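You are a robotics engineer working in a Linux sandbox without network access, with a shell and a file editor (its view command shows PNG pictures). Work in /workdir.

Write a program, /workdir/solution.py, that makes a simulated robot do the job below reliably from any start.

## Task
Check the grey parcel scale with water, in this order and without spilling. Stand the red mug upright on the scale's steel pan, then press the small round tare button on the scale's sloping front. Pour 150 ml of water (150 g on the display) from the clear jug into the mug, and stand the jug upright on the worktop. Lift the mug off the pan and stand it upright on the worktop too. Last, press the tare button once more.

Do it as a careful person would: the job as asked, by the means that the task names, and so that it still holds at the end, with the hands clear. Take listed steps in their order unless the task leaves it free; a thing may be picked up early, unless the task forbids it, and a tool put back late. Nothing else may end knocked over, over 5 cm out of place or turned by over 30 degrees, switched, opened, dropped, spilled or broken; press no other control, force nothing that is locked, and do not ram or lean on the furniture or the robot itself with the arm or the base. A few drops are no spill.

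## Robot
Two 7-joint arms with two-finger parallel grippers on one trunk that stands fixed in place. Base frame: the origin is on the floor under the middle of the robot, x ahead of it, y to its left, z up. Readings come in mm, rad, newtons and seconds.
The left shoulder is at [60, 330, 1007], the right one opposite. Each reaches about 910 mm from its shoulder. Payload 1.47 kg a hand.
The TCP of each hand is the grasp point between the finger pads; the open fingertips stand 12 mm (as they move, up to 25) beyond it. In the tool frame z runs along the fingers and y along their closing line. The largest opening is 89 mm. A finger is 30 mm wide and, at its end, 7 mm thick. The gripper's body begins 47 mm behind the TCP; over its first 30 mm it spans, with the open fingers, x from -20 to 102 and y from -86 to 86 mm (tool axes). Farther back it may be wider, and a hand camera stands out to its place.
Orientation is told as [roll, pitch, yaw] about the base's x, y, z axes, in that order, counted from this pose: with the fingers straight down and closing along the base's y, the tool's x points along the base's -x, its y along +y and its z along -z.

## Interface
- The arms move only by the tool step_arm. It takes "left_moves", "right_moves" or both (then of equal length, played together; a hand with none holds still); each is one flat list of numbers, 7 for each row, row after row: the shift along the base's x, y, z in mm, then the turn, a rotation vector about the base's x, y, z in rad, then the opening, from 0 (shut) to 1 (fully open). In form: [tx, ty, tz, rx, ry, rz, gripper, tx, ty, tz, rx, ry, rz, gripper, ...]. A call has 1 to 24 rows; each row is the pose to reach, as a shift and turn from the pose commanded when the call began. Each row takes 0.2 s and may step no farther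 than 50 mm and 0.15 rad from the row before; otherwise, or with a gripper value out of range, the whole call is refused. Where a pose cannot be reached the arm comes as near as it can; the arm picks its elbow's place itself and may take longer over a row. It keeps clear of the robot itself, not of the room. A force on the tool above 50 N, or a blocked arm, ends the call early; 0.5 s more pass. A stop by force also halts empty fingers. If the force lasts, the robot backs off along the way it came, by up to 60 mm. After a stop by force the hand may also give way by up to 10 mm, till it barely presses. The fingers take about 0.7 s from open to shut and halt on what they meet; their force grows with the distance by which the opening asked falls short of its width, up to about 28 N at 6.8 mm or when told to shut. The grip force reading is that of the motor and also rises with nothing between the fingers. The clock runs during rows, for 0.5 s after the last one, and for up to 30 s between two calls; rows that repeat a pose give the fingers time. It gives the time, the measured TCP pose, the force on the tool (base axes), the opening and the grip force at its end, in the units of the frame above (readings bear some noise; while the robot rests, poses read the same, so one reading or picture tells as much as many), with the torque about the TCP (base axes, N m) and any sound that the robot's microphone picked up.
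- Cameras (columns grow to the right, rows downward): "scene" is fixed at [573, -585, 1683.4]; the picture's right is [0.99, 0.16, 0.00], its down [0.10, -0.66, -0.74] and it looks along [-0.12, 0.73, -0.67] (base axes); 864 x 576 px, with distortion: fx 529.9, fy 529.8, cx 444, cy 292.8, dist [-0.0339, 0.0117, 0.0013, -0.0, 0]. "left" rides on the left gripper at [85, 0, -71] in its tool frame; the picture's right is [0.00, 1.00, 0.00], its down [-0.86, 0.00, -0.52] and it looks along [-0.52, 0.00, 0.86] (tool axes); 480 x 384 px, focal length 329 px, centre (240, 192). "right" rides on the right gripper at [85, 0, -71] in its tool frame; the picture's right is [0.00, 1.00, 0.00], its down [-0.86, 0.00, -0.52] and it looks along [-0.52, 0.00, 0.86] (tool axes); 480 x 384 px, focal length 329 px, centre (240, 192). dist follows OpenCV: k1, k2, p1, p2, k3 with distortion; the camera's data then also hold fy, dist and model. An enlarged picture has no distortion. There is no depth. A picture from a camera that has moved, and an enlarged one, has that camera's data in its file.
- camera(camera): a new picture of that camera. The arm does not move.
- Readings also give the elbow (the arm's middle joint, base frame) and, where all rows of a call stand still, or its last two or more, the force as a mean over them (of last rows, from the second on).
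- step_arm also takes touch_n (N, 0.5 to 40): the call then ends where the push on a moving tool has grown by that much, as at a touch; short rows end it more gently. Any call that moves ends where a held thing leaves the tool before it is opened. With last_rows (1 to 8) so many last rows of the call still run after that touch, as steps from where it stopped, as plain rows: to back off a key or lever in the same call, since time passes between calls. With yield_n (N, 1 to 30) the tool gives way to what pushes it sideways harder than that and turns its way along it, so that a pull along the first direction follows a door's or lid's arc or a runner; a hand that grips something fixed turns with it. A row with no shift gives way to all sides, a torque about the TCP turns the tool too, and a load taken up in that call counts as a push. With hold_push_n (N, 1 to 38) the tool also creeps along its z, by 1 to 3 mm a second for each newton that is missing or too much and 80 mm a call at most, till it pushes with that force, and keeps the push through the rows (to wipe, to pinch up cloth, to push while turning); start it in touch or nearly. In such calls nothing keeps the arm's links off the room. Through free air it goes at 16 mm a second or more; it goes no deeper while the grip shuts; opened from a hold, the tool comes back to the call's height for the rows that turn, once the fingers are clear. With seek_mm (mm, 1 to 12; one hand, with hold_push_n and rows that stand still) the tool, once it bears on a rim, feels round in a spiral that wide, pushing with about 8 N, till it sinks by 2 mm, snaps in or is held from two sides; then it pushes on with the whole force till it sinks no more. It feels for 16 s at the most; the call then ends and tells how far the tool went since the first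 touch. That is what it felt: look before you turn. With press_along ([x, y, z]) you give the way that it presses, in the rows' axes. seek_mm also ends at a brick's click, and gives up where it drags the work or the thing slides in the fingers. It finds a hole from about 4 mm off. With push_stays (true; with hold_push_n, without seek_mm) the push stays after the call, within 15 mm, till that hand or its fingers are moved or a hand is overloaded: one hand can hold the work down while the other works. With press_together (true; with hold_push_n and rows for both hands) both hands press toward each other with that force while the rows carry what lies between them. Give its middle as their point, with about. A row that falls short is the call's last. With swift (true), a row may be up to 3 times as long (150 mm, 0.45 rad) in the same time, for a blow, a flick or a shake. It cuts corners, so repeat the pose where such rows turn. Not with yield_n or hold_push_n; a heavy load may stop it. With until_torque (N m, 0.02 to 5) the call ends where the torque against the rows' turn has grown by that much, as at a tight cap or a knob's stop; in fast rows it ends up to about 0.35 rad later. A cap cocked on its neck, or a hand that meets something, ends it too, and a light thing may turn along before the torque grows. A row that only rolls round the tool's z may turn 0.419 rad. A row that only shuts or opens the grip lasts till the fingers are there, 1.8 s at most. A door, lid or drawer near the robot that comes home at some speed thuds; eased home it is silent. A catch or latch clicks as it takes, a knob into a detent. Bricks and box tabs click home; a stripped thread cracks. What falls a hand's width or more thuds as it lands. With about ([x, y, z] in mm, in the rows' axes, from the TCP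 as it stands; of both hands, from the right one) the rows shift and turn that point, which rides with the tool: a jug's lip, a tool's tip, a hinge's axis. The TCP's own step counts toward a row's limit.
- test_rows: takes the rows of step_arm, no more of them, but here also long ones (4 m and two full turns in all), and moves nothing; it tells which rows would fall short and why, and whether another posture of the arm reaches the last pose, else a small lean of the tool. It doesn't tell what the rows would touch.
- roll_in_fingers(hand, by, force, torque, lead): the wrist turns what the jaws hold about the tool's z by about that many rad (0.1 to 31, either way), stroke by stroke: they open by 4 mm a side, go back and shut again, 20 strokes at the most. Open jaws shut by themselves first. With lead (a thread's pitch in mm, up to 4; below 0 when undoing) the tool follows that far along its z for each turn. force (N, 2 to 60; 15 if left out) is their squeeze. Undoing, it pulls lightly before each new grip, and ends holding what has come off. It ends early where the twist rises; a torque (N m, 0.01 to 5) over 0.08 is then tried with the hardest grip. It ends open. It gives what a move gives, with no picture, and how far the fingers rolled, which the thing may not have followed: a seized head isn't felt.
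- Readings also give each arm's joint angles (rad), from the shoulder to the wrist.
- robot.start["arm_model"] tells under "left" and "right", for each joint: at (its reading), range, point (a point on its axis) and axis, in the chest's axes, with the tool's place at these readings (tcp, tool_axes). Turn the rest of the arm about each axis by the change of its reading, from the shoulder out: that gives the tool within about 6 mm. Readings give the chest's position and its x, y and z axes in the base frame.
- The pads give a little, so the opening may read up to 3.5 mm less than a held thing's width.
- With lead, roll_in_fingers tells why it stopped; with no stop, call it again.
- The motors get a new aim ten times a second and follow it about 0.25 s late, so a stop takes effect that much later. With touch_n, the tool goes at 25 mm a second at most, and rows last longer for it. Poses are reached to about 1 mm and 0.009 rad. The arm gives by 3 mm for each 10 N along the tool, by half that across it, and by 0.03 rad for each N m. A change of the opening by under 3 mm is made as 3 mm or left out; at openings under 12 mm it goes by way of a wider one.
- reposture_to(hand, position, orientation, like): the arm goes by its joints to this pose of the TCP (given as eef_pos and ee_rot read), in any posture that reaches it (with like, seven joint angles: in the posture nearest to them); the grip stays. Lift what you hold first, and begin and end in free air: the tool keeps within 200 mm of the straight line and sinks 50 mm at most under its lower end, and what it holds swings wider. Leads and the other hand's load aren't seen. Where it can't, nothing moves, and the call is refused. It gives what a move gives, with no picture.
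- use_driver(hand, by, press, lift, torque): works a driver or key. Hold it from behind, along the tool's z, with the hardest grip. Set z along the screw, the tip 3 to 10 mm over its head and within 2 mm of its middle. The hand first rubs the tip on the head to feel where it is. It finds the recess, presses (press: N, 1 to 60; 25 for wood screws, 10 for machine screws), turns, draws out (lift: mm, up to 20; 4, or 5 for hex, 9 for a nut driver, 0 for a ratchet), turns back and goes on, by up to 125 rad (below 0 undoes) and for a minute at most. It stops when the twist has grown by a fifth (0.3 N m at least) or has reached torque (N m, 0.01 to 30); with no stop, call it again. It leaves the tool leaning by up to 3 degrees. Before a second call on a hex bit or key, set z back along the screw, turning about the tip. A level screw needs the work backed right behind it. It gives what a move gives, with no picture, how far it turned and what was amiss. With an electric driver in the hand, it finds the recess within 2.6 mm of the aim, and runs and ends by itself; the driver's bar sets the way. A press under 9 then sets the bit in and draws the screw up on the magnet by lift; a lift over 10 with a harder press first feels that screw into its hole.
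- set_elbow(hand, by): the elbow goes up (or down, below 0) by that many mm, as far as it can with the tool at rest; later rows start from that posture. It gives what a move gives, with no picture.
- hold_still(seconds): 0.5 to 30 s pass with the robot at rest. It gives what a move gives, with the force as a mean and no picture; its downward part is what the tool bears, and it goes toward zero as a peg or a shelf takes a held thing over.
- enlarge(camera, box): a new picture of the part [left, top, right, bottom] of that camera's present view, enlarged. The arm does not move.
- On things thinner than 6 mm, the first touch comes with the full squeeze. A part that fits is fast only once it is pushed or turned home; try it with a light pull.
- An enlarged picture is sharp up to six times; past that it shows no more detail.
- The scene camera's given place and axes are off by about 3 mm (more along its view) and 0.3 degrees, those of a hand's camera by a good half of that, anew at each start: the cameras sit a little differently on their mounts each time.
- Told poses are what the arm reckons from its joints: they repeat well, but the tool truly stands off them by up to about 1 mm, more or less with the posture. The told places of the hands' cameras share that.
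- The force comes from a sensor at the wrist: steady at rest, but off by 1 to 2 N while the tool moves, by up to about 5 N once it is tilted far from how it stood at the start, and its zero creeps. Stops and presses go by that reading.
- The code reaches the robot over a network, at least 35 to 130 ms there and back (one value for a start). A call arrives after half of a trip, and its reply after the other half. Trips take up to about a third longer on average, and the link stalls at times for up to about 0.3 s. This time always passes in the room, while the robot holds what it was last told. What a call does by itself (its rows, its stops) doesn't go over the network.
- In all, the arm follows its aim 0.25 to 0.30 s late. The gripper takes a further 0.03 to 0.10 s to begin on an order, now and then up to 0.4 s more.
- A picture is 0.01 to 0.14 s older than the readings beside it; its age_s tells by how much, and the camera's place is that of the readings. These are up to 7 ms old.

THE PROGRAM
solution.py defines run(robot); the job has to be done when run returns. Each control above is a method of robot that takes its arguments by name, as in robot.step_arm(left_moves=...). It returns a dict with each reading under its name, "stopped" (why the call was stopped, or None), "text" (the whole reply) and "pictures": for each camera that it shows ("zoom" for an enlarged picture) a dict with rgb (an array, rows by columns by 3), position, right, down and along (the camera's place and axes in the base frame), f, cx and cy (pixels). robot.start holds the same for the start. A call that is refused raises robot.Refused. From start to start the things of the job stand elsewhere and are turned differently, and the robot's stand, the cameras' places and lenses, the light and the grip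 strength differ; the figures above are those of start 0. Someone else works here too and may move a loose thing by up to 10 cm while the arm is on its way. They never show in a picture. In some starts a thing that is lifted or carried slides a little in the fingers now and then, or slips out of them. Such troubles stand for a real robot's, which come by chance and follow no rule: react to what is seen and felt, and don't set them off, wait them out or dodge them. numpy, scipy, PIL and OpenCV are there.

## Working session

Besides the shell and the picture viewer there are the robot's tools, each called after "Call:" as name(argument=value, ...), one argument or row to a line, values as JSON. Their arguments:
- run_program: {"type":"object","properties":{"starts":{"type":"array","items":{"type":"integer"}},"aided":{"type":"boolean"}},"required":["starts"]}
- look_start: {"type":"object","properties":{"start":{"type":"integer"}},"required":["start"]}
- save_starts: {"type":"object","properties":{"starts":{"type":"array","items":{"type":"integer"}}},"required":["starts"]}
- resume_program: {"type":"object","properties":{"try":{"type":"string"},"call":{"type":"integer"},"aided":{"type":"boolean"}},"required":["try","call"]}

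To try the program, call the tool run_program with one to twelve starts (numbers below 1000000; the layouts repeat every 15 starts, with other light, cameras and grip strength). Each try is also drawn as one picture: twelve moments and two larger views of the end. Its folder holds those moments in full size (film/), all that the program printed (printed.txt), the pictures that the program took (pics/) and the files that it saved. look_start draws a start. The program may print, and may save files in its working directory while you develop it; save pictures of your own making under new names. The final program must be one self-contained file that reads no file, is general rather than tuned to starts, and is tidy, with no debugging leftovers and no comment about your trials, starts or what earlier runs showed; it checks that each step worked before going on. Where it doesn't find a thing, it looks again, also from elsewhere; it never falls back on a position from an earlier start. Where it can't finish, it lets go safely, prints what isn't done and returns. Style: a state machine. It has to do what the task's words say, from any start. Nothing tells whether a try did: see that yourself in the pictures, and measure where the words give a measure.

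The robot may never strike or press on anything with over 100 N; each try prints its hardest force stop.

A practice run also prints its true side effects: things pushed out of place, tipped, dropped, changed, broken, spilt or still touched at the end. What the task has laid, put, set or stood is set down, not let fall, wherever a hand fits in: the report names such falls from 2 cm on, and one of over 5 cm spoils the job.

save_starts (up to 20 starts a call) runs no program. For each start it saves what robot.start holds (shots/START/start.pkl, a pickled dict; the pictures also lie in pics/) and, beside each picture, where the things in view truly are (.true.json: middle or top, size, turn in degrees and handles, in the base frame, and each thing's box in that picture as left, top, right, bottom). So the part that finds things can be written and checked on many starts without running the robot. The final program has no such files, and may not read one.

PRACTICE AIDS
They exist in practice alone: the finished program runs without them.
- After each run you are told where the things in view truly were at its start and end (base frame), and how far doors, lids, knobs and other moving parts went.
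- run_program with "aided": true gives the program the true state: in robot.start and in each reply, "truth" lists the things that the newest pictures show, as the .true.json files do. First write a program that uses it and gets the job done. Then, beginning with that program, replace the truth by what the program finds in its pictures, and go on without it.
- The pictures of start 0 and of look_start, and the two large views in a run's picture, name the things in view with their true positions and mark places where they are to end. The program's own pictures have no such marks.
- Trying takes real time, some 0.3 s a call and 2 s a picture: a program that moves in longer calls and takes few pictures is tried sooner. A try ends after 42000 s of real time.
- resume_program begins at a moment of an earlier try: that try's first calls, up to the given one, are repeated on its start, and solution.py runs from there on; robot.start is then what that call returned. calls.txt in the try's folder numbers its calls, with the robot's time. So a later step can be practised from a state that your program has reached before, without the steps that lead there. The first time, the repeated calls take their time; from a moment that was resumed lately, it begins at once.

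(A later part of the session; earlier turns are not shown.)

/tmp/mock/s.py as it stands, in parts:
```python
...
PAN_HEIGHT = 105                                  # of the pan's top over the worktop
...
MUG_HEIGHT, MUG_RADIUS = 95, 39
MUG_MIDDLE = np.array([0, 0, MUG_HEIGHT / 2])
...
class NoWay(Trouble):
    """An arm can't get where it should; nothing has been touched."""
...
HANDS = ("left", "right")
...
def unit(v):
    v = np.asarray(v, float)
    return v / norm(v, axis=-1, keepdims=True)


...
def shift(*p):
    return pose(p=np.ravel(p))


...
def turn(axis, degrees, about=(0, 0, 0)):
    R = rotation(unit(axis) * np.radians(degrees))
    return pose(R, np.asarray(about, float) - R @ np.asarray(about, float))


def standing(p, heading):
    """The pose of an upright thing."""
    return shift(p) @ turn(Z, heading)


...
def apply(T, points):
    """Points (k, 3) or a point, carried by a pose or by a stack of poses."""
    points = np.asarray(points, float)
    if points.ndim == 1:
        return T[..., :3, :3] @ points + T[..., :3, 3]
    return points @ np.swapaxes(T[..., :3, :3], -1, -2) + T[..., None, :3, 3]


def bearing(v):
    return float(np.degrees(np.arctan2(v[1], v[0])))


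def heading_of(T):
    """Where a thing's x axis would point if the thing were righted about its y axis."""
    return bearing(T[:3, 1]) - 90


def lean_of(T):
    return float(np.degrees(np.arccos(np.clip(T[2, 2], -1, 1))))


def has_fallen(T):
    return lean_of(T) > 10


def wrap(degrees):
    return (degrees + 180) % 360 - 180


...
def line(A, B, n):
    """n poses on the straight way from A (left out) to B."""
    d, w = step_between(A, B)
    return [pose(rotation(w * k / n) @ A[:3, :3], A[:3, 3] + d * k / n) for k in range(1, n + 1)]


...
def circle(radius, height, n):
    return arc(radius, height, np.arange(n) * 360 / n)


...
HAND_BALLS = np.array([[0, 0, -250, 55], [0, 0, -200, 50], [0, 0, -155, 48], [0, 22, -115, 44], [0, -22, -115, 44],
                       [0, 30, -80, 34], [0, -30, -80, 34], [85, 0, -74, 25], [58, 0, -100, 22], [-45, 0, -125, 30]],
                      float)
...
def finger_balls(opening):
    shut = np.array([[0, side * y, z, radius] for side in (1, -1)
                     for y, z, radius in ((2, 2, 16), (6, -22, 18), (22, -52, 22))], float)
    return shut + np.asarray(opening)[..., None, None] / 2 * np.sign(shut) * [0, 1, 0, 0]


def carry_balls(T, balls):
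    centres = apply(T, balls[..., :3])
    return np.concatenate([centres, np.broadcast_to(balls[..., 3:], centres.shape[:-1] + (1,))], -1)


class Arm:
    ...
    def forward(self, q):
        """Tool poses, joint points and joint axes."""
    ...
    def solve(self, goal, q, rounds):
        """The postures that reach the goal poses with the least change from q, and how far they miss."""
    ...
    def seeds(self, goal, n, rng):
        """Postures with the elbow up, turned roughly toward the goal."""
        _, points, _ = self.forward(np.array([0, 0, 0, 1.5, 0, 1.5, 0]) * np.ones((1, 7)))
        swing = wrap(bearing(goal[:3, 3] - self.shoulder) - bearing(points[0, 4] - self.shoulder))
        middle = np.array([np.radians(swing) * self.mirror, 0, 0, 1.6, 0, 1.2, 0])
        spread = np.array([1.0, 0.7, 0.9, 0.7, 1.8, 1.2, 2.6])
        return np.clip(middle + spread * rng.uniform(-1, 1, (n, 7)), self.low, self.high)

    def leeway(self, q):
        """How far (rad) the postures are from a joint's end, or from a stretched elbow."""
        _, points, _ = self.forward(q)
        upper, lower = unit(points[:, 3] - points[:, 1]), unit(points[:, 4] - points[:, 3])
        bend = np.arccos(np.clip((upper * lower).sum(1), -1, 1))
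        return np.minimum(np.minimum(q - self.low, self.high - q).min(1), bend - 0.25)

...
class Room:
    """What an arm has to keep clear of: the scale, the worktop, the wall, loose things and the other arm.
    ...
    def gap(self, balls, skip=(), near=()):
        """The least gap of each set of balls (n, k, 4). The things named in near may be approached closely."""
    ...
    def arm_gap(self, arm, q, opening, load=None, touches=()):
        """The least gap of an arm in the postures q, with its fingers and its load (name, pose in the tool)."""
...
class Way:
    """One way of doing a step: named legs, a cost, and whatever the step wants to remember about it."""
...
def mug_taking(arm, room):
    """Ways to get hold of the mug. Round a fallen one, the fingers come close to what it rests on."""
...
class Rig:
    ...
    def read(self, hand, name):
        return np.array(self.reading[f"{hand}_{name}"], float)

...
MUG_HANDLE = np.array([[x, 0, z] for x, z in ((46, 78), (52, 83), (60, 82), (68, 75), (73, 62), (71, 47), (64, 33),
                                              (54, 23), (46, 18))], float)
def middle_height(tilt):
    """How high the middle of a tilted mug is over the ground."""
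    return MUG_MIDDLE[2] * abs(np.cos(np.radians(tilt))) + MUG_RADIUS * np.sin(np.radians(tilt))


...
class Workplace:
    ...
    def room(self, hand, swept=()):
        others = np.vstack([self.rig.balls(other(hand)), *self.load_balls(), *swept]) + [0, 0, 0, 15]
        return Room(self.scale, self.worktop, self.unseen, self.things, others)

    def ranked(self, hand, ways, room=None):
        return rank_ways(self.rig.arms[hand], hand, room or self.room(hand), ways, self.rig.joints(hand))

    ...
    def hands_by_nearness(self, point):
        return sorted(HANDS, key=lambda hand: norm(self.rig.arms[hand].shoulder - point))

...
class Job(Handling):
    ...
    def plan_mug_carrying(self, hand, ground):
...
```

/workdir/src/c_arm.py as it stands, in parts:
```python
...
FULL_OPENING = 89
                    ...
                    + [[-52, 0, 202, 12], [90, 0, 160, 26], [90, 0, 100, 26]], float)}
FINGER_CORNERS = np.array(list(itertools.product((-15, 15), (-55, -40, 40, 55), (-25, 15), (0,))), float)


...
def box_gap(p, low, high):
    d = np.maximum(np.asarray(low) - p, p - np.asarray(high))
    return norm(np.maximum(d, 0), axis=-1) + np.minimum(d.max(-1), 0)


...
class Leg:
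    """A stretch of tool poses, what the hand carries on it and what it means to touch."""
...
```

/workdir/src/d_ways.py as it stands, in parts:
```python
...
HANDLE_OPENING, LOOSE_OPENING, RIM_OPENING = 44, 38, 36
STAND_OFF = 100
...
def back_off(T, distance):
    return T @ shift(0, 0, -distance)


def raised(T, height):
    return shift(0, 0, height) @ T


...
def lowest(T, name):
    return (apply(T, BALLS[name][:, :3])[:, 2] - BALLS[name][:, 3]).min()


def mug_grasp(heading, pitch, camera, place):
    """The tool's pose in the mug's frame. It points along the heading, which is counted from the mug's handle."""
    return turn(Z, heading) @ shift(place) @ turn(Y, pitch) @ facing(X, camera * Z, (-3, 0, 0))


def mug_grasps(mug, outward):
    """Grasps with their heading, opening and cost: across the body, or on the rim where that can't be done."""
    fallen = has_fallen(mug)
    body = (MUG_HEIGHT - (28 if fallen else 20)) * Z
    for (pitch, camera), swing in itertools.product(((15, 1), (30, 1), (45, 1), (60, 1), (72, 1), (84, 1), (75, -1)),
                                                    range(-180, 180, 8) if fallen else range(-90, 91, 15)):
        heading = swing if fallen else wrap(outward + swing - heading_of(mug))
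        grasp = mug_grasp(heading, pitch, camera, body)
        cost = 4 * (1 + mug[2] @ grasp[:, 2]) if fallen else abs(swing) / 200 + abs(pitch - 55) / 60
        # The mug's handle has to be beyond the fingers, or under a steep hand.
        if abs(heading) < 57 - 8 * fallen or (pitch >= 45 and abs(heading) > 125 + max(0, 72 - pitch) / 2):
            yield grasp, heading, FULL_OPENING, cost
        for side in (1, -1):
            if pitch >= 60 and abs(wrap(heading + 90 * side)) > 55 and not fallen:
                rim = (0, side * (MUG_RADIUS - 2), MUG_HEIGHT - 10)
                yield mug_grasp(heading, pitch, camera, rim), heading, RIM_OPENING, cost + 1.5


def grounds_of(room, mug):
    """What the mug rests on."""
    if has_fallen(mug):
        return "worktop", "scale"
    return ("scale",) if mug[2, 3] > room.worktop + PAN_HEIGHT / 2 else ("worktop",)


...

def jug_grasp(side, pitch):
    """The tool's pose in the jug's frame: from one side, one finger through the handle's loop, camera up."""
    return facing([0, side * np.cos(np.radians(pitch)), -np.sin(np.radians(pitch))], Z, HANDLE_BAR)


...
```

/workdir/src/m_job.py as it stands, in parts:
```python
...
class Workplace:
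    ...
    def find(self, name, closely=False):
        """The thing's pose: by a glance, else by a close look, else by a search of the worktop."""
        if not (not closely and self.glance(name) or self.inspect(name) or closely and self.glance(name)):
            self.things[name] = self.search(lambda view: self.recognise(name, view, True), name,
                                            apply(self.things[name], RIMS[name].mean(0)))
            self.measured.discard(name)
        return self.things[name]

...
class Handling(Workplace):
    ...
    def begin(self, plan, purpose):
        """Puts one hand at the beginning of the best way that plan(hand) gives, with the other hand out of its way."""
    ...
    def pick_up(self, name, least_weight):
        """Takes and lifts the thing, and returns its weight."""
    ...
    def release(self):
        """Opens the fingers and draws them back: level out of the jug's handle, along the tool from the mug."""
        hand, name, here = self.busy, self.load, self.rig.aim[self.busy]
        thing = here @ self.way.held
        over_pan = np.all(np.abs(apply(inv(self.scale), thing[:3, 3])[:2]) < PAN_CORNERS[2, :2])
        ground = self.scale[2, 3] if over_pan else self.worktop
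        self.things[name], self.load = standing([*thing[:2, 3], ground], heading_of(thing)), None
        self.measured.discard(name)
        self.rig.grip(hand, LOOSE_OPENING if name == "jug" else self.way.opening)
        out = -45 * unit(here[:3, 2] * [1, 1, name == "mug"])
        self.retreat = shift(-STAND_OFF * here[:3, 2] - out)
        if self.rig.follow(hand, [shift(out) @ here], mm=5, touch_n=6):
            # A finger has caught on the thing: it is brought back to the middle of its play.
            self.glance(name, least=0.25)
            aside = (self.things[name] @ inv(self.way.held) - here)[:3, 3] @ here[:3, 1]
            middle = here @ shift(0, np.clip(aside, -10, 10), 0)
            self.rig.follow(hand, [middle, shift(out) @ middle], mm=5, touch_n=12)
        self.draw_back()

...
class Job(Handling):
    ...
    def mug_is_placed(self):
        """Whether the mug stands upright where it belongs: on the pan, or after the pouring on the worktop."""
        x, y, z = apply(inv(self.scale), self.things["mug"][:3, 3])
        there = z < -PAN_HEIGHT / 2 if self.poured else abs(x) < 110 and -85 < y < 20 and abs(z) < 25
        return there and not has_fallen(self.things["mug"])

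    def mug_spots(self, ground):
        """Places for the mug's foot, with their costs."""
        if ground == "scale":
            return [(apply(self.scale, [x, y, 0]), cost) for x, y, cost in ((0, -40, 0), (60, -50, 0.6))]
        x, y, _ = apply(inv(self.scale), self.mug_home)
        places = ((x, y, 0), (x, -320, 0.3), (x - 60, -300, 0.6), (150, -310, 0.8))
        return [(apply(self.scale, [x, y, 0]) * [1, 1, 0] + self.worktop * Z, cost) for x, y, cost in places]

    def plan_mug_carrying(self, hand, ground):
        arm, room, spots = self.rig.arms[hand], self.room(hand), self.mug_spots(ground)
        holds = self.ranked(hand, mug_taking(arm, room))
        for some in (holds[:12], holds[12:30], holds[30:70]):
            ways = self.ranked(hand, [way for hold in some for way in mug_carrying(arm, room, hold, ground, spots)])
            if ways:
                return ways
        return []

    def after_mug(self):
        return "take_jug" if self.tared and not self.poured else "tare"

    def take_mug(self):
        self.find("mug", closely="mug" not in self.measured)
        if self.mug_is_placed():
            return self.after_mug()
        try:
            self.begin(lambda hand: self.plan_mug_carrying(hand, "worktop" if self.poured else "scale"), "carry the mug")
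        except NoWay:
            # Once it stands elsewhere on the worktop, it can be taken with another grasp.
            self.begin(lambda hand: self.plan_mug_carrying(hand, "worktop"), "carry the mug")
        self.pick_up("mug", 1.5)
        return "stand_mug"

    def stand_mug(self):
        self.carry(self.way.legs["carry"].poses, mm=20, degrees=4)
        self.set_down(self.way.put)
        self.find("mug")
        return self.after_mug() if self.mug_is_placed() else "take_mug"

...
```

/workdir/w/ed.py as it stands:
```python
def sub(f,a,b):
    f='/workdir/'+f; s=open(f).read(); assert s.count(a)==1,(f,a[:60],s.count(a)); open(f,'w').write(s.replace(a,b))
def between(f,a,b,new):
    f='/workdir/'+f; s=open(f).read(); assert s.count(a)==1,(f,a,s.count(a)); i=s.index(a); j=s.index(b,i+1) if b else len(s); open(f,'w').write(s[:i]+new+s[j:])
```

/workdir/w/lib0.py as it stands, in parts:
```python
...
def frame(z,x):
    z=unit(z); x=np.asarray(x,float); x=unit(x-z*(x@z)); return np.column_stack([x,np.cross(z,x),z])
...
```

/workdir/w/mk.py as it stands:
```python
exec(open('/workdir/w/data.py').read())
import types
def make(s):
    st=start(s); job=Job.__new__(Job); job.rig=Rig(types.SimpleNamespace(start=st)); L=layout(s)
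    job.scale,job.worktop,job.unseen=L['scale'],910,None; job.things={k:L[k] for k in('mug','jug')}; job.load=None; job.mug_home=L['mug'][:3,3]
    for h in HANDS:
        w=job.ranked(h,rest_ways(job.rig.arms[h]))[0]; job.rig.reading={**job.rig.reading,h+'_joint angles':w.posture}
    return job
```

```bash
cd /workdir && python3 - <<'E'
exec(open('w/ed.py').read())
sub('src/d_ways.py','''    """What the mug rests on."""
    if has_fallen(mug):
        return "worktop", "scale"
''','''    """What the mug rests on, or may."""
    if has_fallen(mug):
        return "worktop", "scale", "beside"
''')
E
cat > w/t_lie.py <<'E'
exec(open('/workdir/w/mk.py').read())
rng=np.random.default_rng(int(sys.argv[1])); res=[]
def shell(T): return np.c_[apply(T,np.vstack([circle(39,z,16) for z in(0,30,60,95)]+[MUG_HANDLE])),np.zeros(73)][None]
for s in range(int(sys.argv[1]),15,2):
    job=make(s); S=job.scale; out=[]
    for kind in ('flat','flat','flat','flat','pan','lean','lean'):
        for _ in range(3000):
            x,y={'flat':(rng.uniform(60,260),rng.uniform(-400,-230)),'pan':(rng.uniform(0,110),rng.uniform(-70,0)),'lean':(rng.uniform(80,200),rng.uniform(-260,-200))}[kind]
            tilt=rng.uniform(35,70) if kind=='lean' else 90
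            roll=rng.uniform(90,270) if kind=='lean' else rng.choice([-65,65])
            T=standing(apply(S,[x,y,0])*[1,1,0]+Z*((1015 if kind=='pan' else 910)+middle_height(tilt)),rng.uniform(0,360))@turn(Y,tilt)@turn(Z,roll)@shift(-MUG_MIDDLE)
            job.things['mug']=T; r=job.room('left'); g=r.gap(shell(T),('mug','worktop'))[0]
            if kind=='lean' and -3<g<2 and unit(T[:3,2]*[1,1,0])@S[:3,1]>.5 or kind=='flat' and g>0 or kind=='pan': break
        t=time.process_time(); ok='-'
        for ground,hand in itertools.product(('scale','worktop'),job.hands_by_nearness(S[:3,3])):
            W=job.plan_mug_carrying(hand,ground)
            if W: ok='%s%s%.1f/%.1f'%(hand[0],ground[0],W[0].cost,W[0].take[2,2]); break
        out.append('%s:%s'%(kind,ok)+('(%d,%d,%d)'%(x,y,wrap(bearing(T[:3,2])-heading_of(S))) if ok=='-' else '')+' %.0fs'%(time.process_time()-t))
    print(s,*out,flush=True)
E
export OMP_NUM_THREADS=1; (timeout 570 python3 w/t_lie.py 0 > /tmp/l0.txt 2>&1 &); timeout 570 python3 w/t_lie.py 1; cat /tmp/l0.txt
```

```text
1 flat:-(169,-395,154) 0s flat:-(150,-377,-140) 0s flat:-(256,-236,34) 0s flat:-(163,-380,-124) 0s pan:-(70,-10,-12) 0s lean:-(127,-246,35) 1s lean:-(138,-237,58) 1s
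3 flat:rw2.0/-0.9 2s flat:rw3.6/-0.9 1s flat:-(145,-379,-22) 0s flat:-(255,-366,81) 0s pan:ls3.2/-0.9 0s lean:-(156,-238,70) 0s lean:ls3.1/-0.9 2s
5 flat:-(232,-375,74) 0s flat:-(126,-345,-130) 0s flat:-(93,-387,40) 0s flat:-(138,-278,156) 0s pan:-(36,-46,129) 0s lean:-(184,-243,106) 1s lean:-(122,-238,141) 1s
7 flat:ls3.1/-0.9 0s flat:ls2.4/-0.9 0s flat:rs2.8/-0.9 1s flat:-(122,-290,102) 1s pan:ls2.2/-0.9 1s lean:-(94,-258,63) 4s lean:ls1.9/-1.0 5s
9 flat:-(252,-275,110) 0s flat:rs3.6/-0.9 0s flat:-(118,-265,80) 0s flat:-(223,-239,82) 0s pan:ls2.1/-0.9 1s lean:ls2.6/-0.9 1s lean:ls3.6/-0.6 1s
11 flat:rs1.9/-0.9 1s flat:-(233,-274,4) 0s flat:rs1.8/-0.9 1s flat:-(101,-349,-130) 0s pan:-(71,-4,-41) 0s lean:-(148,-257,81) 1s lean:ls1.7/-1.0 3s
13 flat:-(162,-399,100) 0s flat:-(132,-276,61) 0s flat:-(141,-282,101) 0s flat:rw1.9/-0.9 1s pan:-(76,-23,46) 0s lean:-(198,-219,99) 1s lean:-(87,-232,49) 2s
0 flat:ls2.2/-0.9 1s flat:-(189,-295,-80) 1s flat:-(197,-333,5) 0s flat:rw2.1/-0.9 2s pan:-(68,-64,0) 0s lean:-(142,-254,47) 1s lean:-(160,-238,116) 0s
2 flat:-(162,-395,125) 0s flat:-(171,-397,133) 0s flat:-(174,-332,-64) 0s flat:-(87,-346,-104) 0s pan:-(7,-68,36) 0s lean:-(180,-230,101) 1s lean:-(181,-255,139) 1s
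4 flat:-(226,-289,-134) 0s flat:-(124,-278,138) 0s flat:-(161,-298,-110) 0s flat:rs2.8/-0.9 1s pan:-(62,-26,98) 1s lean:-(158,-243,38) 1s lean:-(127,-230,116) 0s
6 flat:-(172,-298,-57) 0s flat:-(242,-239,142) 0s flat:ls3.2/-0.9 0s flat:rs5.7/-0.9 1s pan:-(29,-30,40) 0s lean:-(139,-233,149) 0s lean:ls2.7/-0.9 3s
8 flat:rs3.2/-0.9 0s flat:-(180,-323,139) 0s flat:rs2.8/-0.9 1s flat:rs2.8/-0.9 1s pan:-(52,-18,57) 0s lean:-(182,-219,61) 0s lean:ls2.7/-1.0 1s
10 flat:rs4.4/-0.9 0s flat:-(130,-373,112) 0s flat:rw3.2/-0.9 1s flat:ls2.5/-0.9 0s pan:-(5,-15,33) 0s lean:-(188,-222,78) 0s lean:-(155,-242,87) 1s
12 flat:rw2.0/-0.9 1s flat:-(95,-260,102) 0s flat:-(88,-318,45) 0s flat:ls3.2/-0.9 0s pan:ls2.2/-0.9 0s lean:ls3.0/-1.0 2s lean:-(173,-227,93) 1s
14 flat:-(254,-260,-109) 0s flat:-(191,-289,-88) 1s flat:-(188,-321,-166) 0s flat:-(196,-325,113) 0s pan:ls4.0/-0.9 0s lean:-(173,-226,77) 1s lean:-(134,-238,96) 2s
```

```bash
cd /workdir && cat > w/t_x.py <<'E'
exec(open('/workdir/w/mk.py').read())
job=make(2); S=job.scale
for x,y,az,z,roll in((162,-395,125,910,65),(162,-395,125,910,-65),(174,-332,-64,910,65),(174,-332,-64,910,-65),(7,-68,36,1015,65),(7,-68,36,1015,-65)):
    T=standing(apply(S,[x,y,0])*[1,1,0]+Z*(z+39),az+heading_of(S))@turn(Y,90)@turn(Z,roll)@shift(-MUG_MIDDLE); job.things['mug']=T
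    for hand in HANDS:
        room=job.room(hand); arm=job.rig.arms[hand]; W=mug_taking(arm,room)
        print(x,y,roll,hand,len(W),len(job.ranked(hand,[Way({'enter':w.legs['enter']}) for w in W])),len(job.ranked(hand,W)),end=' ')
    print()
    for w in sorted(W,key=lambda w:w.cost)[:3]:
        out={}
        for nm,B in(('hand',HAND_BALLS),('tips',finger_balls(89))):
            b=carry_balls(w.take,B)[None]; names=['worktop','scale',*Room.BOXES,'mug','jug']
            out[nm]={n:int(room.gap(b,[m for m in names if m!=n])[0]) for n in names if room.gap(b,[m for m in names if m!=n])[0]<15}
        print('   ',w.heading,out)
E
python3 w/t_x.py
```

```text
162 -395 65 left 3 0 0 162 -395 65 right 3 0 0 
    -44 {'hand': {'mug': 11}, 'tips': {'worktop': 7, 'mug': -9}}
    -44 {'hand': {'worktop': -57, 'scale': -55, 'jug': 5}, 'tips': {'worktop': -1, 'mug': -9}}
    132 {'hand': {'worktop': -46, 'scale': -80, 'jug': -3}, 'tips': {'worktop': -7, 'mug': -9}}
162 -395 -65 left 3 0 0 162 -395 -65 right 3 0 0 
    44 {'hand': {'mug': 11}, 'tips': {'worktop': 7, 'mug': -9}}
    44 {'hand': {'worktop': -57, 'scale': -49, 'jug': -5}, 'tips': {'worktop': -1, 'mug': -9}}
    -132 {'hand': {'worktop': -46, 'scale': -83, 'jug': 2}, 'tips': {'worktop': -7, 'mug': -9}}
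174 -332 65 left 3 1 1 174 -332 65 right 3 1 1 
    -44 {'hand': {'mug': 11}, 'tips': {'worktop': 7, 'mug': -9}}
    -44 {'hand': {'worktop': -57}, 'tips': {'worktop': -1, 'mug': -9}}
    132 {'hand': {'worktop': -46}, 'tips': {'worktop': -7, 'mug': -9}}
174 -332 -65 left 3 0 0 174 -332 -65 right 3 0 0 
    44 {'hand': {'mug': 11}, 'tips': {'worktop': 7, 'mug': -9}}
    44 {'hand': {'worktop': -57}, 'tips': {'worktop': -1, 'mug': -9}}
    -132 {'hand': {'worktop': -46}, 'tips': {'worktop': -7, 'mug': -9}}
7 -68 65 left 3 0 0 7 -68 65 right 3 0 0 
    -44 {'hand': {'mug': 11}, 'tips': {'scale': 7, 'mug': -9}}
    -44 {'hand': {'scale': -57, 'beside': -2}, 'tips': {'scale': -1, 'mug': -9}}
    132 {'hand': {'scale': -46, 'wall': 12, 'beside': -51}, 'tips': {'scale': -7, 'mug': -9}}
7 -68 -65 left 3 0 0 7 -68 -65 right 3 0 0 
    44 {'hand': {'display': 12, 'mug': 11}, 'tips': {'scale': 7, 'mug': -9}}
    44 {'hand': {'scale': -57, 'wall': 10, 'beside': -1}, 'tips': {'scale': -1, 'mug': -9}}
    -132 {'hand': {'scale': -46, 'beside': -51}, 'tips': {'scale': -7, 'mug': -9}}
```

```bash
cd /workdir && cat > w/t_x.py <<'E'
exec(open('/workdir/w/mk.py').read())
job=make(2); S=job.scale; print(S[:3,3],heading_of(S),job.rig.arms['left'].low,job.rig.arms['left'].high)
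for x,y,az,z,roll in((162,-395,125,910,65),(174,-332,-64,910,-65),(7,-68,36,1015,65),(7,-68,36,1015,-65)):
    T=standing(apply(S,[x,y,0])*[1,1,0]+Z*(z+39),az+heading_of(S))@turn(Y,90)@turn(Z,roll)@shift(-MUG_MIDDLE); job.things['mug']=T
    for hand in HANDS:
        room=job.room(hand); arm=job.rig.arms[hand]; w=min(mug_taking(arm,room),key=lambda w:w.cost); P=w.legs['enter'].poses[0]
        q,miss=arm.solve(P,arm.seeds(P,300,np.random.default_rng(0)),30); ok=miss<1; q=q[ok]
        if not len(q): print(hand,'unreachable',P[:3,3],P[:3,2]*10); continue
        lee=arm.leeway(q); el=arm.forward(q)[1][:,3,2]-1007; gap=room.arm_gap(arm,q,89)
        print(hand,P[:3,3],P[:3,2]*10,len(q),'lee',(lee>.12).sum(),'elbow',(el>60).sum(),'gap',(gap>12).sum(),'%.0f'%gap.max(),'all',((lee>.12)&(el>60)&(gap>12)).sum())
E
python3 w/t_x.py
```

```text
[ 750.  290. 1015.] -44.99999999999999 [-3.1 -2.  -3.1 -0.1 -3.1 -1.7 -3.1] [3.1 2.1 3.1 3.2 3.1 3.1 3.1]
left unreachable [ 628.4  -64.6 1041.9] [-3.9 -1.9 -9. ]
right unreachable [ 628.4  -64.6 1041.9] [-3.9 -1.9 -9. ]
left unreachable [ 657.  -123.  1041.9] [-2.4  3.6 -9. ]
right unreachable [ 657.  -123.  1041.9] [-2.4  3.6 -9. ]
left unreachable [ 746.9  194.5 1146.9] [-2.   3.8 -9. ]
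right unreachable [ 746.9  194.5 1146.9] [-2.   3.8 -9. ]
left unreachable [ 758.   265.  1146.9] [-3.1 -3.  -9. ]
right unreachable [ 758.   265.  1146.9] [-3.1 -3.  -9. ]
```

```bash
cd /workdir && grep -l "left the tool\|slipped" runs/*/printed.txt; for r in $(grep -l "left the tool\|slipped" runs/*/printed.txt); do echo $r; grep -B4 -A5 -m1 "left the tool\|slipped" $r | cut -c1-170; done; cat runs/020_start11/printed.txt | cut -c1-330 | tail -22
```

```text
runs/016_start8/printed.txt
runs/019_start11/printed.txt
runs/020_start11/printed.txt
runs/023_start8/printed.txt
runs/016_start8/printed.txt
[  27.9|  41]    begin left cost 2.0 open 89 pitch 72 heading 134 q [ 0.5  0.3  0.1  1.4 -0.2  1.1  0.4] cpu 5
[  29.1|  43]   v9 find_mug ['left'] [607.1 -56.7 909.7] -154 0.0s
[  32.0|  46]   v10 find_mug ['left'] [607.1 -56.7 909.7] -154 0.0s
[  34.9|  50]   v11 find_mug ['left'] [607.1 -56.7 909.7] -154 0.0s
[  36.8|  56]   stop: stopped in row 6 (left hand): the held thing left the tool; the commanded pose is now the 
taking the mug: the left arm stopped: stopped in row 6 (left hand): the held thing left the tool; the commanded pose is now the measured one
[  39.7|  56]    release F [-0.2  0.5  0.9] unladen -0.3 dz 45.0
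[  43.8|  63] == take_mug
[  43.8|  63]   v12 find_mug ['left'] [605.  -89.3 909.7] -142 0.0s
[  51.1|  77]    begin left cost 1.8 open 89 pitch 45 heading 44 q [ 0.   0.5  0.4  1.4  0.6  1.2 -1.5] cpu 4
runs/019_start11/printed.txt
[  34.0|  48]   v10 find_mug ['left'] [379.  -80.  909.7] 0 0.0s
[  36.8|  51]   v11 find_mug ['left'] [379.  -80.  909.7] 0 0.0s
[  41.6|  57]    pick_up weight 3.1 width 78.8 cpu 0
[  41.6|  57] == stand_mug
[  41.6|  59]   stop: stopped in row 7 (left hand): the held thing left the tool; the commanded pose is now the 
standing the mug in its place: the left arm stopped: stopped in row 7 (left hand): the held thing left the tool; the commanded pose is now the measured one
[  48.6|  67]    lower 36.0 over rest, F [0.4 0.2 0.6] cpu 0
[  48.6|  67]    release F [0.4 0.2 0.6] unladen -0.5 dz 36.0
[  54.8|  76] == take_mug
[  54.8|  77]   v12 find_mug ['left'] [ 322.7 -180.1  893.7] -57 0.0s
runs/020_start11/printed.txt
right_elbow: [-37.0, -423.1, 1272.0]
left joints allow a turn about the tool's z of: [4.014, -2.094]
chest position: [-0.1, -0.2, 1006.9]
chest axes: [[1.0, 0.0, 0.0], [0.0, 1.0, 0.0], [0.0, 0.0, 1.0]]
stopped in row 7 (left hand): the held thing left the tool; the commanded pose is now the measured one
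0 43.4 [ 378.8  -79.3 1122.7] 19.1 3.6 [0.6 0.2 0.2] {'name': 'mug', 'centre': [301.0, -145.0, 962.0], 'size': [116.0, 78.0, 95.0], 'yaw': -58.0, 'tilt': 89, 'foot_top_z'
1 44.7 [ 378.7  -79.3 1122.5] 0.0 22.7 [ 0.5  0.5 -0.1] {'name': 'mug', 'centre': [333.0, -196.0, 941.0], 'size': [116.0, 78.0, 95.0], 'yaw': -57.0, 'tilt': 89, 'foot_top
2 45.9 [ 378.7  -79.3 1122.5] 0.0 23.1 [0.2 0.4 0.5] {'name': 'mug', 'centre': [333.0, -196.0, 941.0], 'size': [116.0, 78.0, 95.0], 'yaw': -57.0, 'tilt': 89, 'foot_top_z'
3 47.1 [ 378.7  -79.3 1122.5] 0.0 21.7 [0.7 0.4 0.2] {'name': 'mug', 'centre': [333.0, -196.0, 941.0], 'size': [116.0, 78.0, 95.0], 'yaw': -57.0, 'tilt': 89, 'foot_top_z'
runs/023_start8/printed.txt
[  55.4| 113]   v15 find_mug left [606.  -57.  911.5] -156 ERR [-1.3 -1.1  1.8] 1.0 deg 0.4s
[  58.6| 119]   v16 find_mug left [605.6 -57.2 908.1] -156 ERR [-1.6 -1.3 -1.6] 1.0 deg 0.2s
[  63.5| 127]    pick_up weight 2.4 width 78.4 cpu 1
[  63.5| 127] == stand_mug
[  63.5| 133]   stop: stopped in row 6 (left hand): the held thing left the tool; the commanded pose is now the 
[  66.7| 137]    release F [0.2 0.3 0.5] unladen -0.0 z 1021.9
standing the mug in its place: the mug has slipped out of the fingers
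[  72.8| 150] == take_mug
[  75.1| 155]    look_from left cpu 0
[  75.1| 157]   v17 find_mug left None 0.8s
left_contact_force: [0.6, 0.2, 0.2]
left_wrist_torque: [-0.03, 0.08, -0.02]
left_gripper_width: 19.1
left_finger_force: 3.6
left_joint angles: [0.379, -0.161, 0.635, 1.887, -0.351, 1.068, 1.016]
left_elbow: [43.9, 302.9, 1302.9]
right_eef_pos: [259.7, -450.3, 1296.7]
right_ee_rot: [0.0, -0.002, -1.571]
right_contact_force: [0.2, 0.1, 0.1]
right_wrist_torque: [-0.02, 0.04, 0.0]
right_gripper_width: 88.9
right_finger_force: 0.0
right_joint angles: [0.592, -0.623, -0.457, 1.44, -0.339, 2.248, -1.574]
right_elbow: [-37.0, -423.1, 1272.0]
left joints allow a turn about the tool's z of: [4.014, -2.094]
chest position: [-0.1, -0.2, 1006.9]
chest axes: [[1.0, 0.0, 0.0], [0.0, 1.0, 0.0], [0.0, 0.0, 1.0]]
stopped in row 7 (left hand): the held thing left the tool; the commanded pose is now the measured one
0 43.4 [ 378.8  -79.3 1122.7] 19.1 3.6 [0.6 0.2 0.2] {'name': 'mug', 'centre': [301.0, -145.0, 962.0], 'size': [116.0, 78.0, 95.0], 'yaw': -58.0, 'tilt': 89, 'foot_top_z': [892.0, 1031.0], 'handles': [[314.0, -181.0, 999.0]]}
1 44.7 [ 378.7  -79.3 1122.5] 0.0 22.7 [ 0.5  0.5 -0.1] {'name': 'mug', 'centre': [333.0, -196.0, 941.0], 'size': [116.0, 78.0, 95.0], 'yaw': -57.0, 'tilt': 89, 'foot_top_z': [879.0, 1002.0], 'handles': [[353.0, -241.0, 917.0]]}
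2 45.9 [ 378.7  -79.3 1122.5] 0.0 23.1 [0.2 0.4 0.5] {'name': 'mug', 'centre': [333.0, -196.0, 941.0], 'size': [116.0, 78.0, 95.0], 'yaw': -57.0, 'tilt': 89, 'foot_top_z': [879.0, 1002.0], 'handles': [[353.0, -241.0, 917.0]]}
3 47.1 [ 378.7  -79.3 1122.5] 0.0 21.7 [0.7 0.4 0.2] {'name': 'mug', 'centre': [333.0, -196.0, 941.0], 'size': [116.0, 78.0, 95.0], 'yaw': -57.0, 'tilt': 89, 'foot_top_z': [879.0, 1002.0], 'handles': [[353.0, -241.0, 917.0]]}
```

```bash
cd /workdir && python3 - <<'E'
exec(open('w/ed.py').read())
between('src/d_ways.py','def mug_grasps','def jug_grasp','''def upright_grasps(mug, outward):
    """Grasps with their opening and cost: across the body, or on the rim where that can't be done."""
    for (pitch, camera), swing in itertools.product(((15, 1), (30, 1), (45, 1), (60, 1), (72, 1), (84, 1), (75, -1)),
                                                    range(-90, 91, 15)):
        heading = wrap(outward + swing - heading_of(mug))
        cost = abs(swing) / 200 + abs(pitch - 55) / 60
        # The mug's handle has to be beyond the fingers, or under a steep hand.
        if abs(heading) < 57 or (pitch >= 45 and abs(heading) > 125 + max(0, 72 - pitch) / 2):
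            yield mug_grasp(heading, pitch, camera, (MUG_HEIGHT - 20) * Z), FULL_OPENING, cost
        for side in (1, -1):
            if pitch >= 60 and abs(wrap(heading + 90 * side)) > 55:
                rim = (0, side * (MUG_RADIUS - 2), MUG_HEIGHT - 10)
                yield mug_grasp(heading, pitch, camera, rim), RIM_OPENING, cost + 1.5


def fallen_grasps(mug, room, righting):
    """Grasps from above across a fallen mug's body; with righting, only those with which it can be stood up."""
    outline = np.vstack([MUG_HANDLE, circle(MUG_RADIUS, 0, 12), circle(MUG_RADIUS, MUG_HEIGHT, 12)])
    pitches = (0, 10, 20, 32, 45, 60) if righting else (-45, -32, -20, -10, 0, 10, 20, 32, 45)
    for heading, pitch, camera in itertools.product(range(-180, 180, 7), pitches, (1,) if righting else (1, -1)):
        for height in (52, 52 + pitch / 3, 52 + pitch / 2):
            grasp = mug_grasp(heading, pitch, camera, height * Z)
            if mug[2] @ grasp[:, 2] > -0.6:
                break
            p = apply(inv(grasp), outline)
            p[:, 1] = np.abs(p[:, 1])
            handle_gap = box_gap(p[:len(MUG_HANDLE)], *FINGER_BOX).min() - 6
            if handle_gap > 3 and box_gap(p, *PALM_BOX).min() > 5:
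                gap = min(handle_gap, room.gap(carry_balls(mug @ grasp, FINGER_CORNERS)[None], ("mug",))[0])
                if gap > 3:
                    yield grasp, FULL_OPENING, 8 / gap + abs(pitch - 20) / 60
                    break


def grounds_of(room, mug):
    """What the mug rests on, or may."""
    if has_fallen(mug):
        return "worktop", "scale", "beside"
    return ("scale",) if mug[2, 3] > room.worktop + PAN_HEIGHT / 2 else ("worktop",)


def mug_taking(arm, room, righting):
    """Ways to get hold of the mug. Round a fallen one, the fingers come close to what it rests on."""
    mug = room.things["mug"]
    if has_fallen(mug):
        grasps, touches = fallen_grasps(mug, room, righting), ("mug", *grounds_of(room, mug))
    else:
        grasps, touches = upright_grasps(mug, bearing(mug[:3, 3] - arm.shoulder)), ("mug",)
    ways = []
    for grasp, opening, cost in grasps:
        take, entry = mug @ grasp, back_off(mug @ grasp, STAND_OFF)
        legs = {"enter": Leg([entry], opening=opening), "reach": Leg(line(entry, take, 3), None, touches, opening)}
        ways.append(Way(legs, cost, take=take, held=inv(grasp), opening=opening))
    return ways


def stood_mugs(arm, taken, spot):
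    """Upright poses on the spot, with the hand pointing away from its shoulder, and their costs."""
    heading = bearing(taken.held[2, :3] @ inv(taken.held)[:3, :3].T * 0 + inv(taken.held)[:3, 2])
    return [(standing(spot, bearing(spot - arm.shoulder) + swing - heading), abs(swing) / 200)
            for swing in (-45, -22, 0, 22, 45)]


def laid_mugs(arm, taken, spot):
    """Lying poses on the spot, and their costs: a mug can best be stood up when its mouth is toward the arm."""
    roll = 65 * np.sign((taken.take @ taken.held)[2, 1])
    return [(standing(spot + MUG_RADIUS * Z, bearing(arm.shoulder - spot) + swing) @ turn(Y, 90) @ turn(Z, roll)
             @ shift(-MUG_MIDDLE), abs(swing) / 25 + norm(spot - arm.shoulder) / 100) for swing in range(-100, 101, 25)]


def mug_carrying(room, taken, ends):
    """The ways that go on from a hold on the mug to one of the ends (pose, cost)."""
    take, held, opening = taken.take, taken.held, taken.opening
    load, grip = ("mug", held), opening - 12
    ways = []
    for end, cost in ends:
        put = end @ inv(held)
        up, over = raised(take, 38), raised(put, 38)
        low, high = (up, over) if up[2, 3] < over[2, 3] else (over, up)
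        across = np.cross(Z, unit(high[:3, 3] - low[:3, 3] + 1e-3 * X))
        straight = line(low, high, 4)[0]
        routes = ((0, 0, 38), (0.25, 0, 30), (0.25, 55, 30), (0.25, -55, 30), (0, 0, 135))
        for part, bow, clearance in ((0.25, 0, -60), (0, 0, 38)) if has_fallen(end) else routes:
            via = shift(bow * across) @ (straight if part else low)
            via = raised(via, room.worktop + PAN_HEIGHT + clearance - lowest(via @ held, "mug"))
            legs = {"lift": Leg(line(take, up, 1), load, grounds_of(room, take @ held), grip),
                    "carry": Leg(line(up, via, 6) + line(via, over, 6), load, (), grip),
                    "lower": Leg(line(over, put, 1), load, ("worktop", "scale")[:1 + has_fallen(end)] if has_fallen(end) else grounds_of(room, end), grip),
                    "leave": Leg(line(put, back_off(put, STAND_OFF), 2), None, ("mug",), opening)}
            ways.append(Way({**taken.legs, **legs}, taken.plain_cost + cost + clearance / 150 + part,
                            take=take, put=put, held=held, opening=opening))
    return ways


''')
sub('src/d_ways.py','''bearing(taken.held[2, :3] @ inv(taken.held)[:3, :3].T * 0 + inv(taken.held)[:3, 2])''','bearing(taken.held[2, :3])')
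sub('src/d_ways.py','''("worktop", "scale")[:1 + has_fallen(end)] if has_fallen(end) else grounds_of(room, end), grip)''','''("worktop",) if has_fallen(end) else grounds_of(room, end), grip)''')
sub('src/c_arm.py','''FINGER_CORNERS = np.array(list(itertools.product((-15, 15), (-55, -40, 40, 55), (-25, 15), (0,))), float)
''','''# The room that the open fingers take as they shut on the mug, and the hand's body, in the tool's frame.
FINGER_BOX, PALM_BOX = ((-15, 38, -47), (15, 55, 15)), ((-30, -86, -200), (102, 86, -47))
FINGER_CORNERS = np.array(list(itertools.product((-15, 15), (-55, -38, 38, 55), (-25, 15), (0,))), float)
''')
between('src/m_job.py','    def plan_mug_carrying','    def after_mug','''    def plan_mug_carrying(self, hand, ground, rests=stood_mugs):
        arm, room, spots = self.rig.arms[hand], self.room(hand), self.mug_spots(ground)
        holds = self.ranked(hand, mug_taking(arm, room, rests is stood_mugs))
        for some in (holds[:12], holds[12:30], holds[30:70]):
            ways = []
            for hold, (spot, cost) in itertools.product(some, spots):
                ways += mug_carrying(room, hold, [(end, cost + more) for end, more in rests(arm, hold, spot)])
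            ways = self.ranked(hand, ways)
            if ways:
                return ways
        return []

''')
between('src/m_job.py','    def take_mug','    def stand_mug','''    def take_mug(self):
        mug = self.find("mug", closely="mug" not in self.measured)
        if self.mug_is_placed():
            return self.after_mug()
        # Where it can't be done in one go, the mug is first put elsewhere on the worktop, for another grasp.
        aims = [("scale", stood_mugs)] * (not self.poured) + [("worktop", stood_mugs)]
        for ground, rests in aims + [("worktop", laid_mugs)] * has_fallen(mug):
            try:
                self.begin(lambda hand: self.plan_mug_carrying(hand, ground, rests), "carry the mug")
            except NoWay:
                continue
            self.pick_up("mug", 1.5)
            return "stand_mug"
        raise NoWay("neither arm has a way to carry the mug")

''')
sub('src/m_job.py','''        self.things[name], self.load = standing([*thing[:2, 3], ground], heading_of(thing)), None
''','''        laid = name == "mug" and lean_of(thing) > 80
        self.things[name], self.load = thing if laid else standing([*thing[:2, 3], ground], heading_of(thing)), None
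''')
sub('w/t_lie.py','''        for ground,hand in itertools.product(('scale','worktop'),job.hands_by_nearness(S[:3,3])):
            W=job.plan_mug_carrying(hand,ground)
            if W: ok='%s%s%.1f/%.1f'%(hand[0],ground[0],W[0].cost,W[0].take[2,2]); break
''','''        ok=''
        for rnd in range(3):
          for (ground,rests),hand in itertools.product((('scale',stood_mugs),('worktop',stood_mugs),('worktop',laid_mugs)),job.hands_by_nearness(S[:3,3])):
            W=job.plan_mug_carrying(hand,ground,rests)
            if W: ok+='%s%s%.0f'%(hand[0],ground[0] if rests is stood_mugs else 'L',W[0].cost); break
          if not W: ok+='-'; break
          if rests is stood_mugs: break
          job.things['mug']=W[0].put@W[0].held
''')
sub('w/t_lie.py',"if ok=='-' else","if '-' in ok else")
E
export OMP_NUM_THREADS=1; (timeout 570 python3 w/t_lie.py 0 > /tmp/l0.txt 2>&1 &); timeout 570 python3 w/t_lie.py 1; cat /tmp/l0.txt
```

```text
1 flat:-(169,-395,154) 3s flat:-(150,-377,-140) 1s flat:lL15ls5 3s flat:-(163,-380,-124) 2s pan:ls5 1s lean:-(127,-246,35) 1s lean:-(138,-237,58) 1s
3 flat:rw4 13s flat:rL9ls7 6s flat:rw5 4s flat:rL11rL9rL9 29s pan:ls4 0s lean:rL10rL9rL9 16s lean:ls4 1s
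5 flat:ls5 2s flat:ls7 1s flat:ls5 1s flat:lL10ls7 5s pan:-(36,-46,129) 1s lean:lL11ls5 13s lean:ls7 1s
7 flat:ls3 4s flat:ls4 3s flat:ls4 3s flat:-(122,-290,102) 3s pan:ls3 3s lean:-(94,-258,63) 2s lean:ls3 5s
9 flat:ls4 2s flat:ls4 3s flat:ls3 4s flat:lL8rs7 8s pan:ls4 2s lean:rs4 2s lean:ls6 1s
11 flat:ls4 3s flat:ls5 1s flat:ls4 3s flat:rs8 2s pan:rs5 1s lean:rs4 2s lean:ls3 2s
13 flat:rL13rL9lL16 10s flat:-(132,-276,61) 4s flat:-(141,-282,101) 2s flat:ls6 0s pan:-(76,-23,46) 3s lean:rL12rL9rL9 20s lean:ls5 1s
0 flat:ls3 3s flat:ls3 2s flat:ls5 4s flat:ls5 2s pan:ls6 2s lean:-(142,-254,47) 1s lean:lL11lL8lL8 23s
2 flat:rw4 15s flat:lw8 7s flat:rw4 7s flat:ls6 0s pan:lL18lL16lL16 6s lean:-(180,-230,101) 1s lean:lw5 5s
4 flat:ls4 2s flat:-(124,-278,138) 2s flat:ls4 2s flat:ls6 2s pan:ls3 3s lean:-(158,-243,38) 1s lean:-(127,-230,116) 1s
6 flat:rs6 2s flat:rs7 1s flat:ls3 2s flat:rw4 7s pan:lL12lL11ls6 9s lean:ls7 1s lean:ls3 2s
8 flat:rs5 3s flat:ls4 1s flat:ls4 2s flat:ls5 1s pan:lL14ls5 4s lean:rL10lL9ls4 17s lean:ls4 1s
10 flat:ls4 3s flat:-(130,-373,112) 3s flat:ls4 1s flat:ls3 2s pan:lL14ls4 7s lean:rL12rs7 6s lean:-(155,-242,87) 1s
12 flat:ls4 0s flat:ls4 1s flat:ls5 1s flat:ls4 1s pan:ls4 1s lean:ls5 1s lean:-(173,-227,93) 1s
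```

```bash
cd /workdir && cat > w/t_x.py <<'E'
exec(open('/workdir/w/mk.py').read())
for s in eval(sys.argv[1]):
    job=make(s); S=job.scale
    for spot,_ in job.mug_spots('worktop')[::2]:
        for hand in HANDS:
            arm=job.rig.arms[hand]; row=''
            if norm(spot-arm.shoulder)>760: continue
            for swing in range(-180,180,30):
                for roll in(65,-65):
                    job.things['mug']=standing(spot+39*Z,bearing(arm.shoulder-spot)+swing)@turn(Y,90)@turn(Z,roll)@shift(-MUG_MIDDLE)
                    room=job.room(hand); H=job.ranked(hand,mug_taking(arm,room,True))
                    ok=lambda g:job.ranked(hand,[w for h in H[:4] for p,c in job.mug_spots(g)[:1] for w in mug_carrying(room,h,stood_mugs(arm,h,p))])
                    row+='.' if not H else 'S' if ok('scale') else 'w' if ok('worktop') else 'h'
                row+=' '
            print(s,hand[0],'%.0f'%norm(spot-arm.shoulder),row,flush=True)
E
export OMP_NUM_THREADS=1; (timeout 570 python3 w/t_x.py "(3,13,8,11)" > /tmp/l0.txt 2>&1 &); timeout 570 python3 w/t_x.py "(0,2,1,4)"; cat /tmp/l0.txt
```

```text
0 l 560 SS SS SS SS SS SS hh SS SS SS SS SS 
0 r 622 hh hh hw .. hh hw hw hh ww wh wh hh 
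0 l 508 SS hh hh .. .. hh .. .. .. .. hh hh 
0 r 634 .. .. .. .. .. hh .. .h hh hh wh hh 
2 l 735 .. .. .. .h hh hh .. .S S. S. hh .. 
2 r 669 .. hh hh hh hw ww ww ww ww wh hh hh 
2 l 680 .. .. .h .S hS .. .. SS .S SS Sh hh 
2 r 661 .. .h hh .. hh hw hw ww ww wh hh hh 
1 l 654 .. SS SS SS SS SS .. hh SS SS SS SS 
1 r 642 hh hh hh hw .. hh hw hh hw wh wh hh 
1 l 600 SS hh hh .. .. h. .. .. .. .. .. hh 
1 r 642 hh .. .. .. .. .. .. .. .h hh wh hh 
4 l 596 SS SS SS SS SS Sh hh SS SS SS SS SS 
4 r 588 hh hh hw hh hh hw hw hh ww wh wh hh 
4 l 540 SS SS SS h. h. Sh .. .. SS .h SS SS 
4 r 587 hh h. hh .. .. hh hh wh ww ww ww wh 
3 l 703 .. .. .. .. .. .. .. h. .h S. .. h. 
3 r 653 .. hh hh hh .. hh hw ww ww wh wh hh 
3 l 649 .. .h .h .. .. .. .. .. .. .. .. .. 
3 r 652 .. .. .. .. .. .. .. .. wh hh w. hh 
13 l 662 .. hS SS .. .. .. .. .. .. h. S. .S 
13 r 578 hh h. hh .. .. hh hh ww hw hw ww wh 
13 l 608 hh .. .. .. .. .. .. .. .. .. .. .. 
13 r 597 .. .. .. .. .. .. .. .. .. h. .. hh 
8 l 677 .. SS SS SS SS SS SS Sh hS SS SS S. 
8 r 619 hh hS SS SS Sh hh hh Sh SS SS SS Sh 
8 l 618 SS SS SS SS SS SS SS .. .. SS .. SS 
8 r 599 hh SS .h hS wh .. hh hh Sw SS SS Sh 
11 l 528 SS hS SS Sh Sh Sh hS SS SS SS SS Sh 
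11 r 417 SS SS SS SS SS SS wS SS SS SS SS SS 
11 l 508 SS SS SS SS Sh hh hh SS SS SS SS SS 
11 r 481 Sh SS hh hS SS SS SS SS SS SS SS SS 
14 flat:rL10rL10rL10 25s flat:-(191,-289,-88) 3s flat:lL11lL11lL11 4s flat:rL11rL9rL10 28s pan:ls4 1s lean:-(173,-226,77) 1s lean:-(134,-238,96) 1s
```

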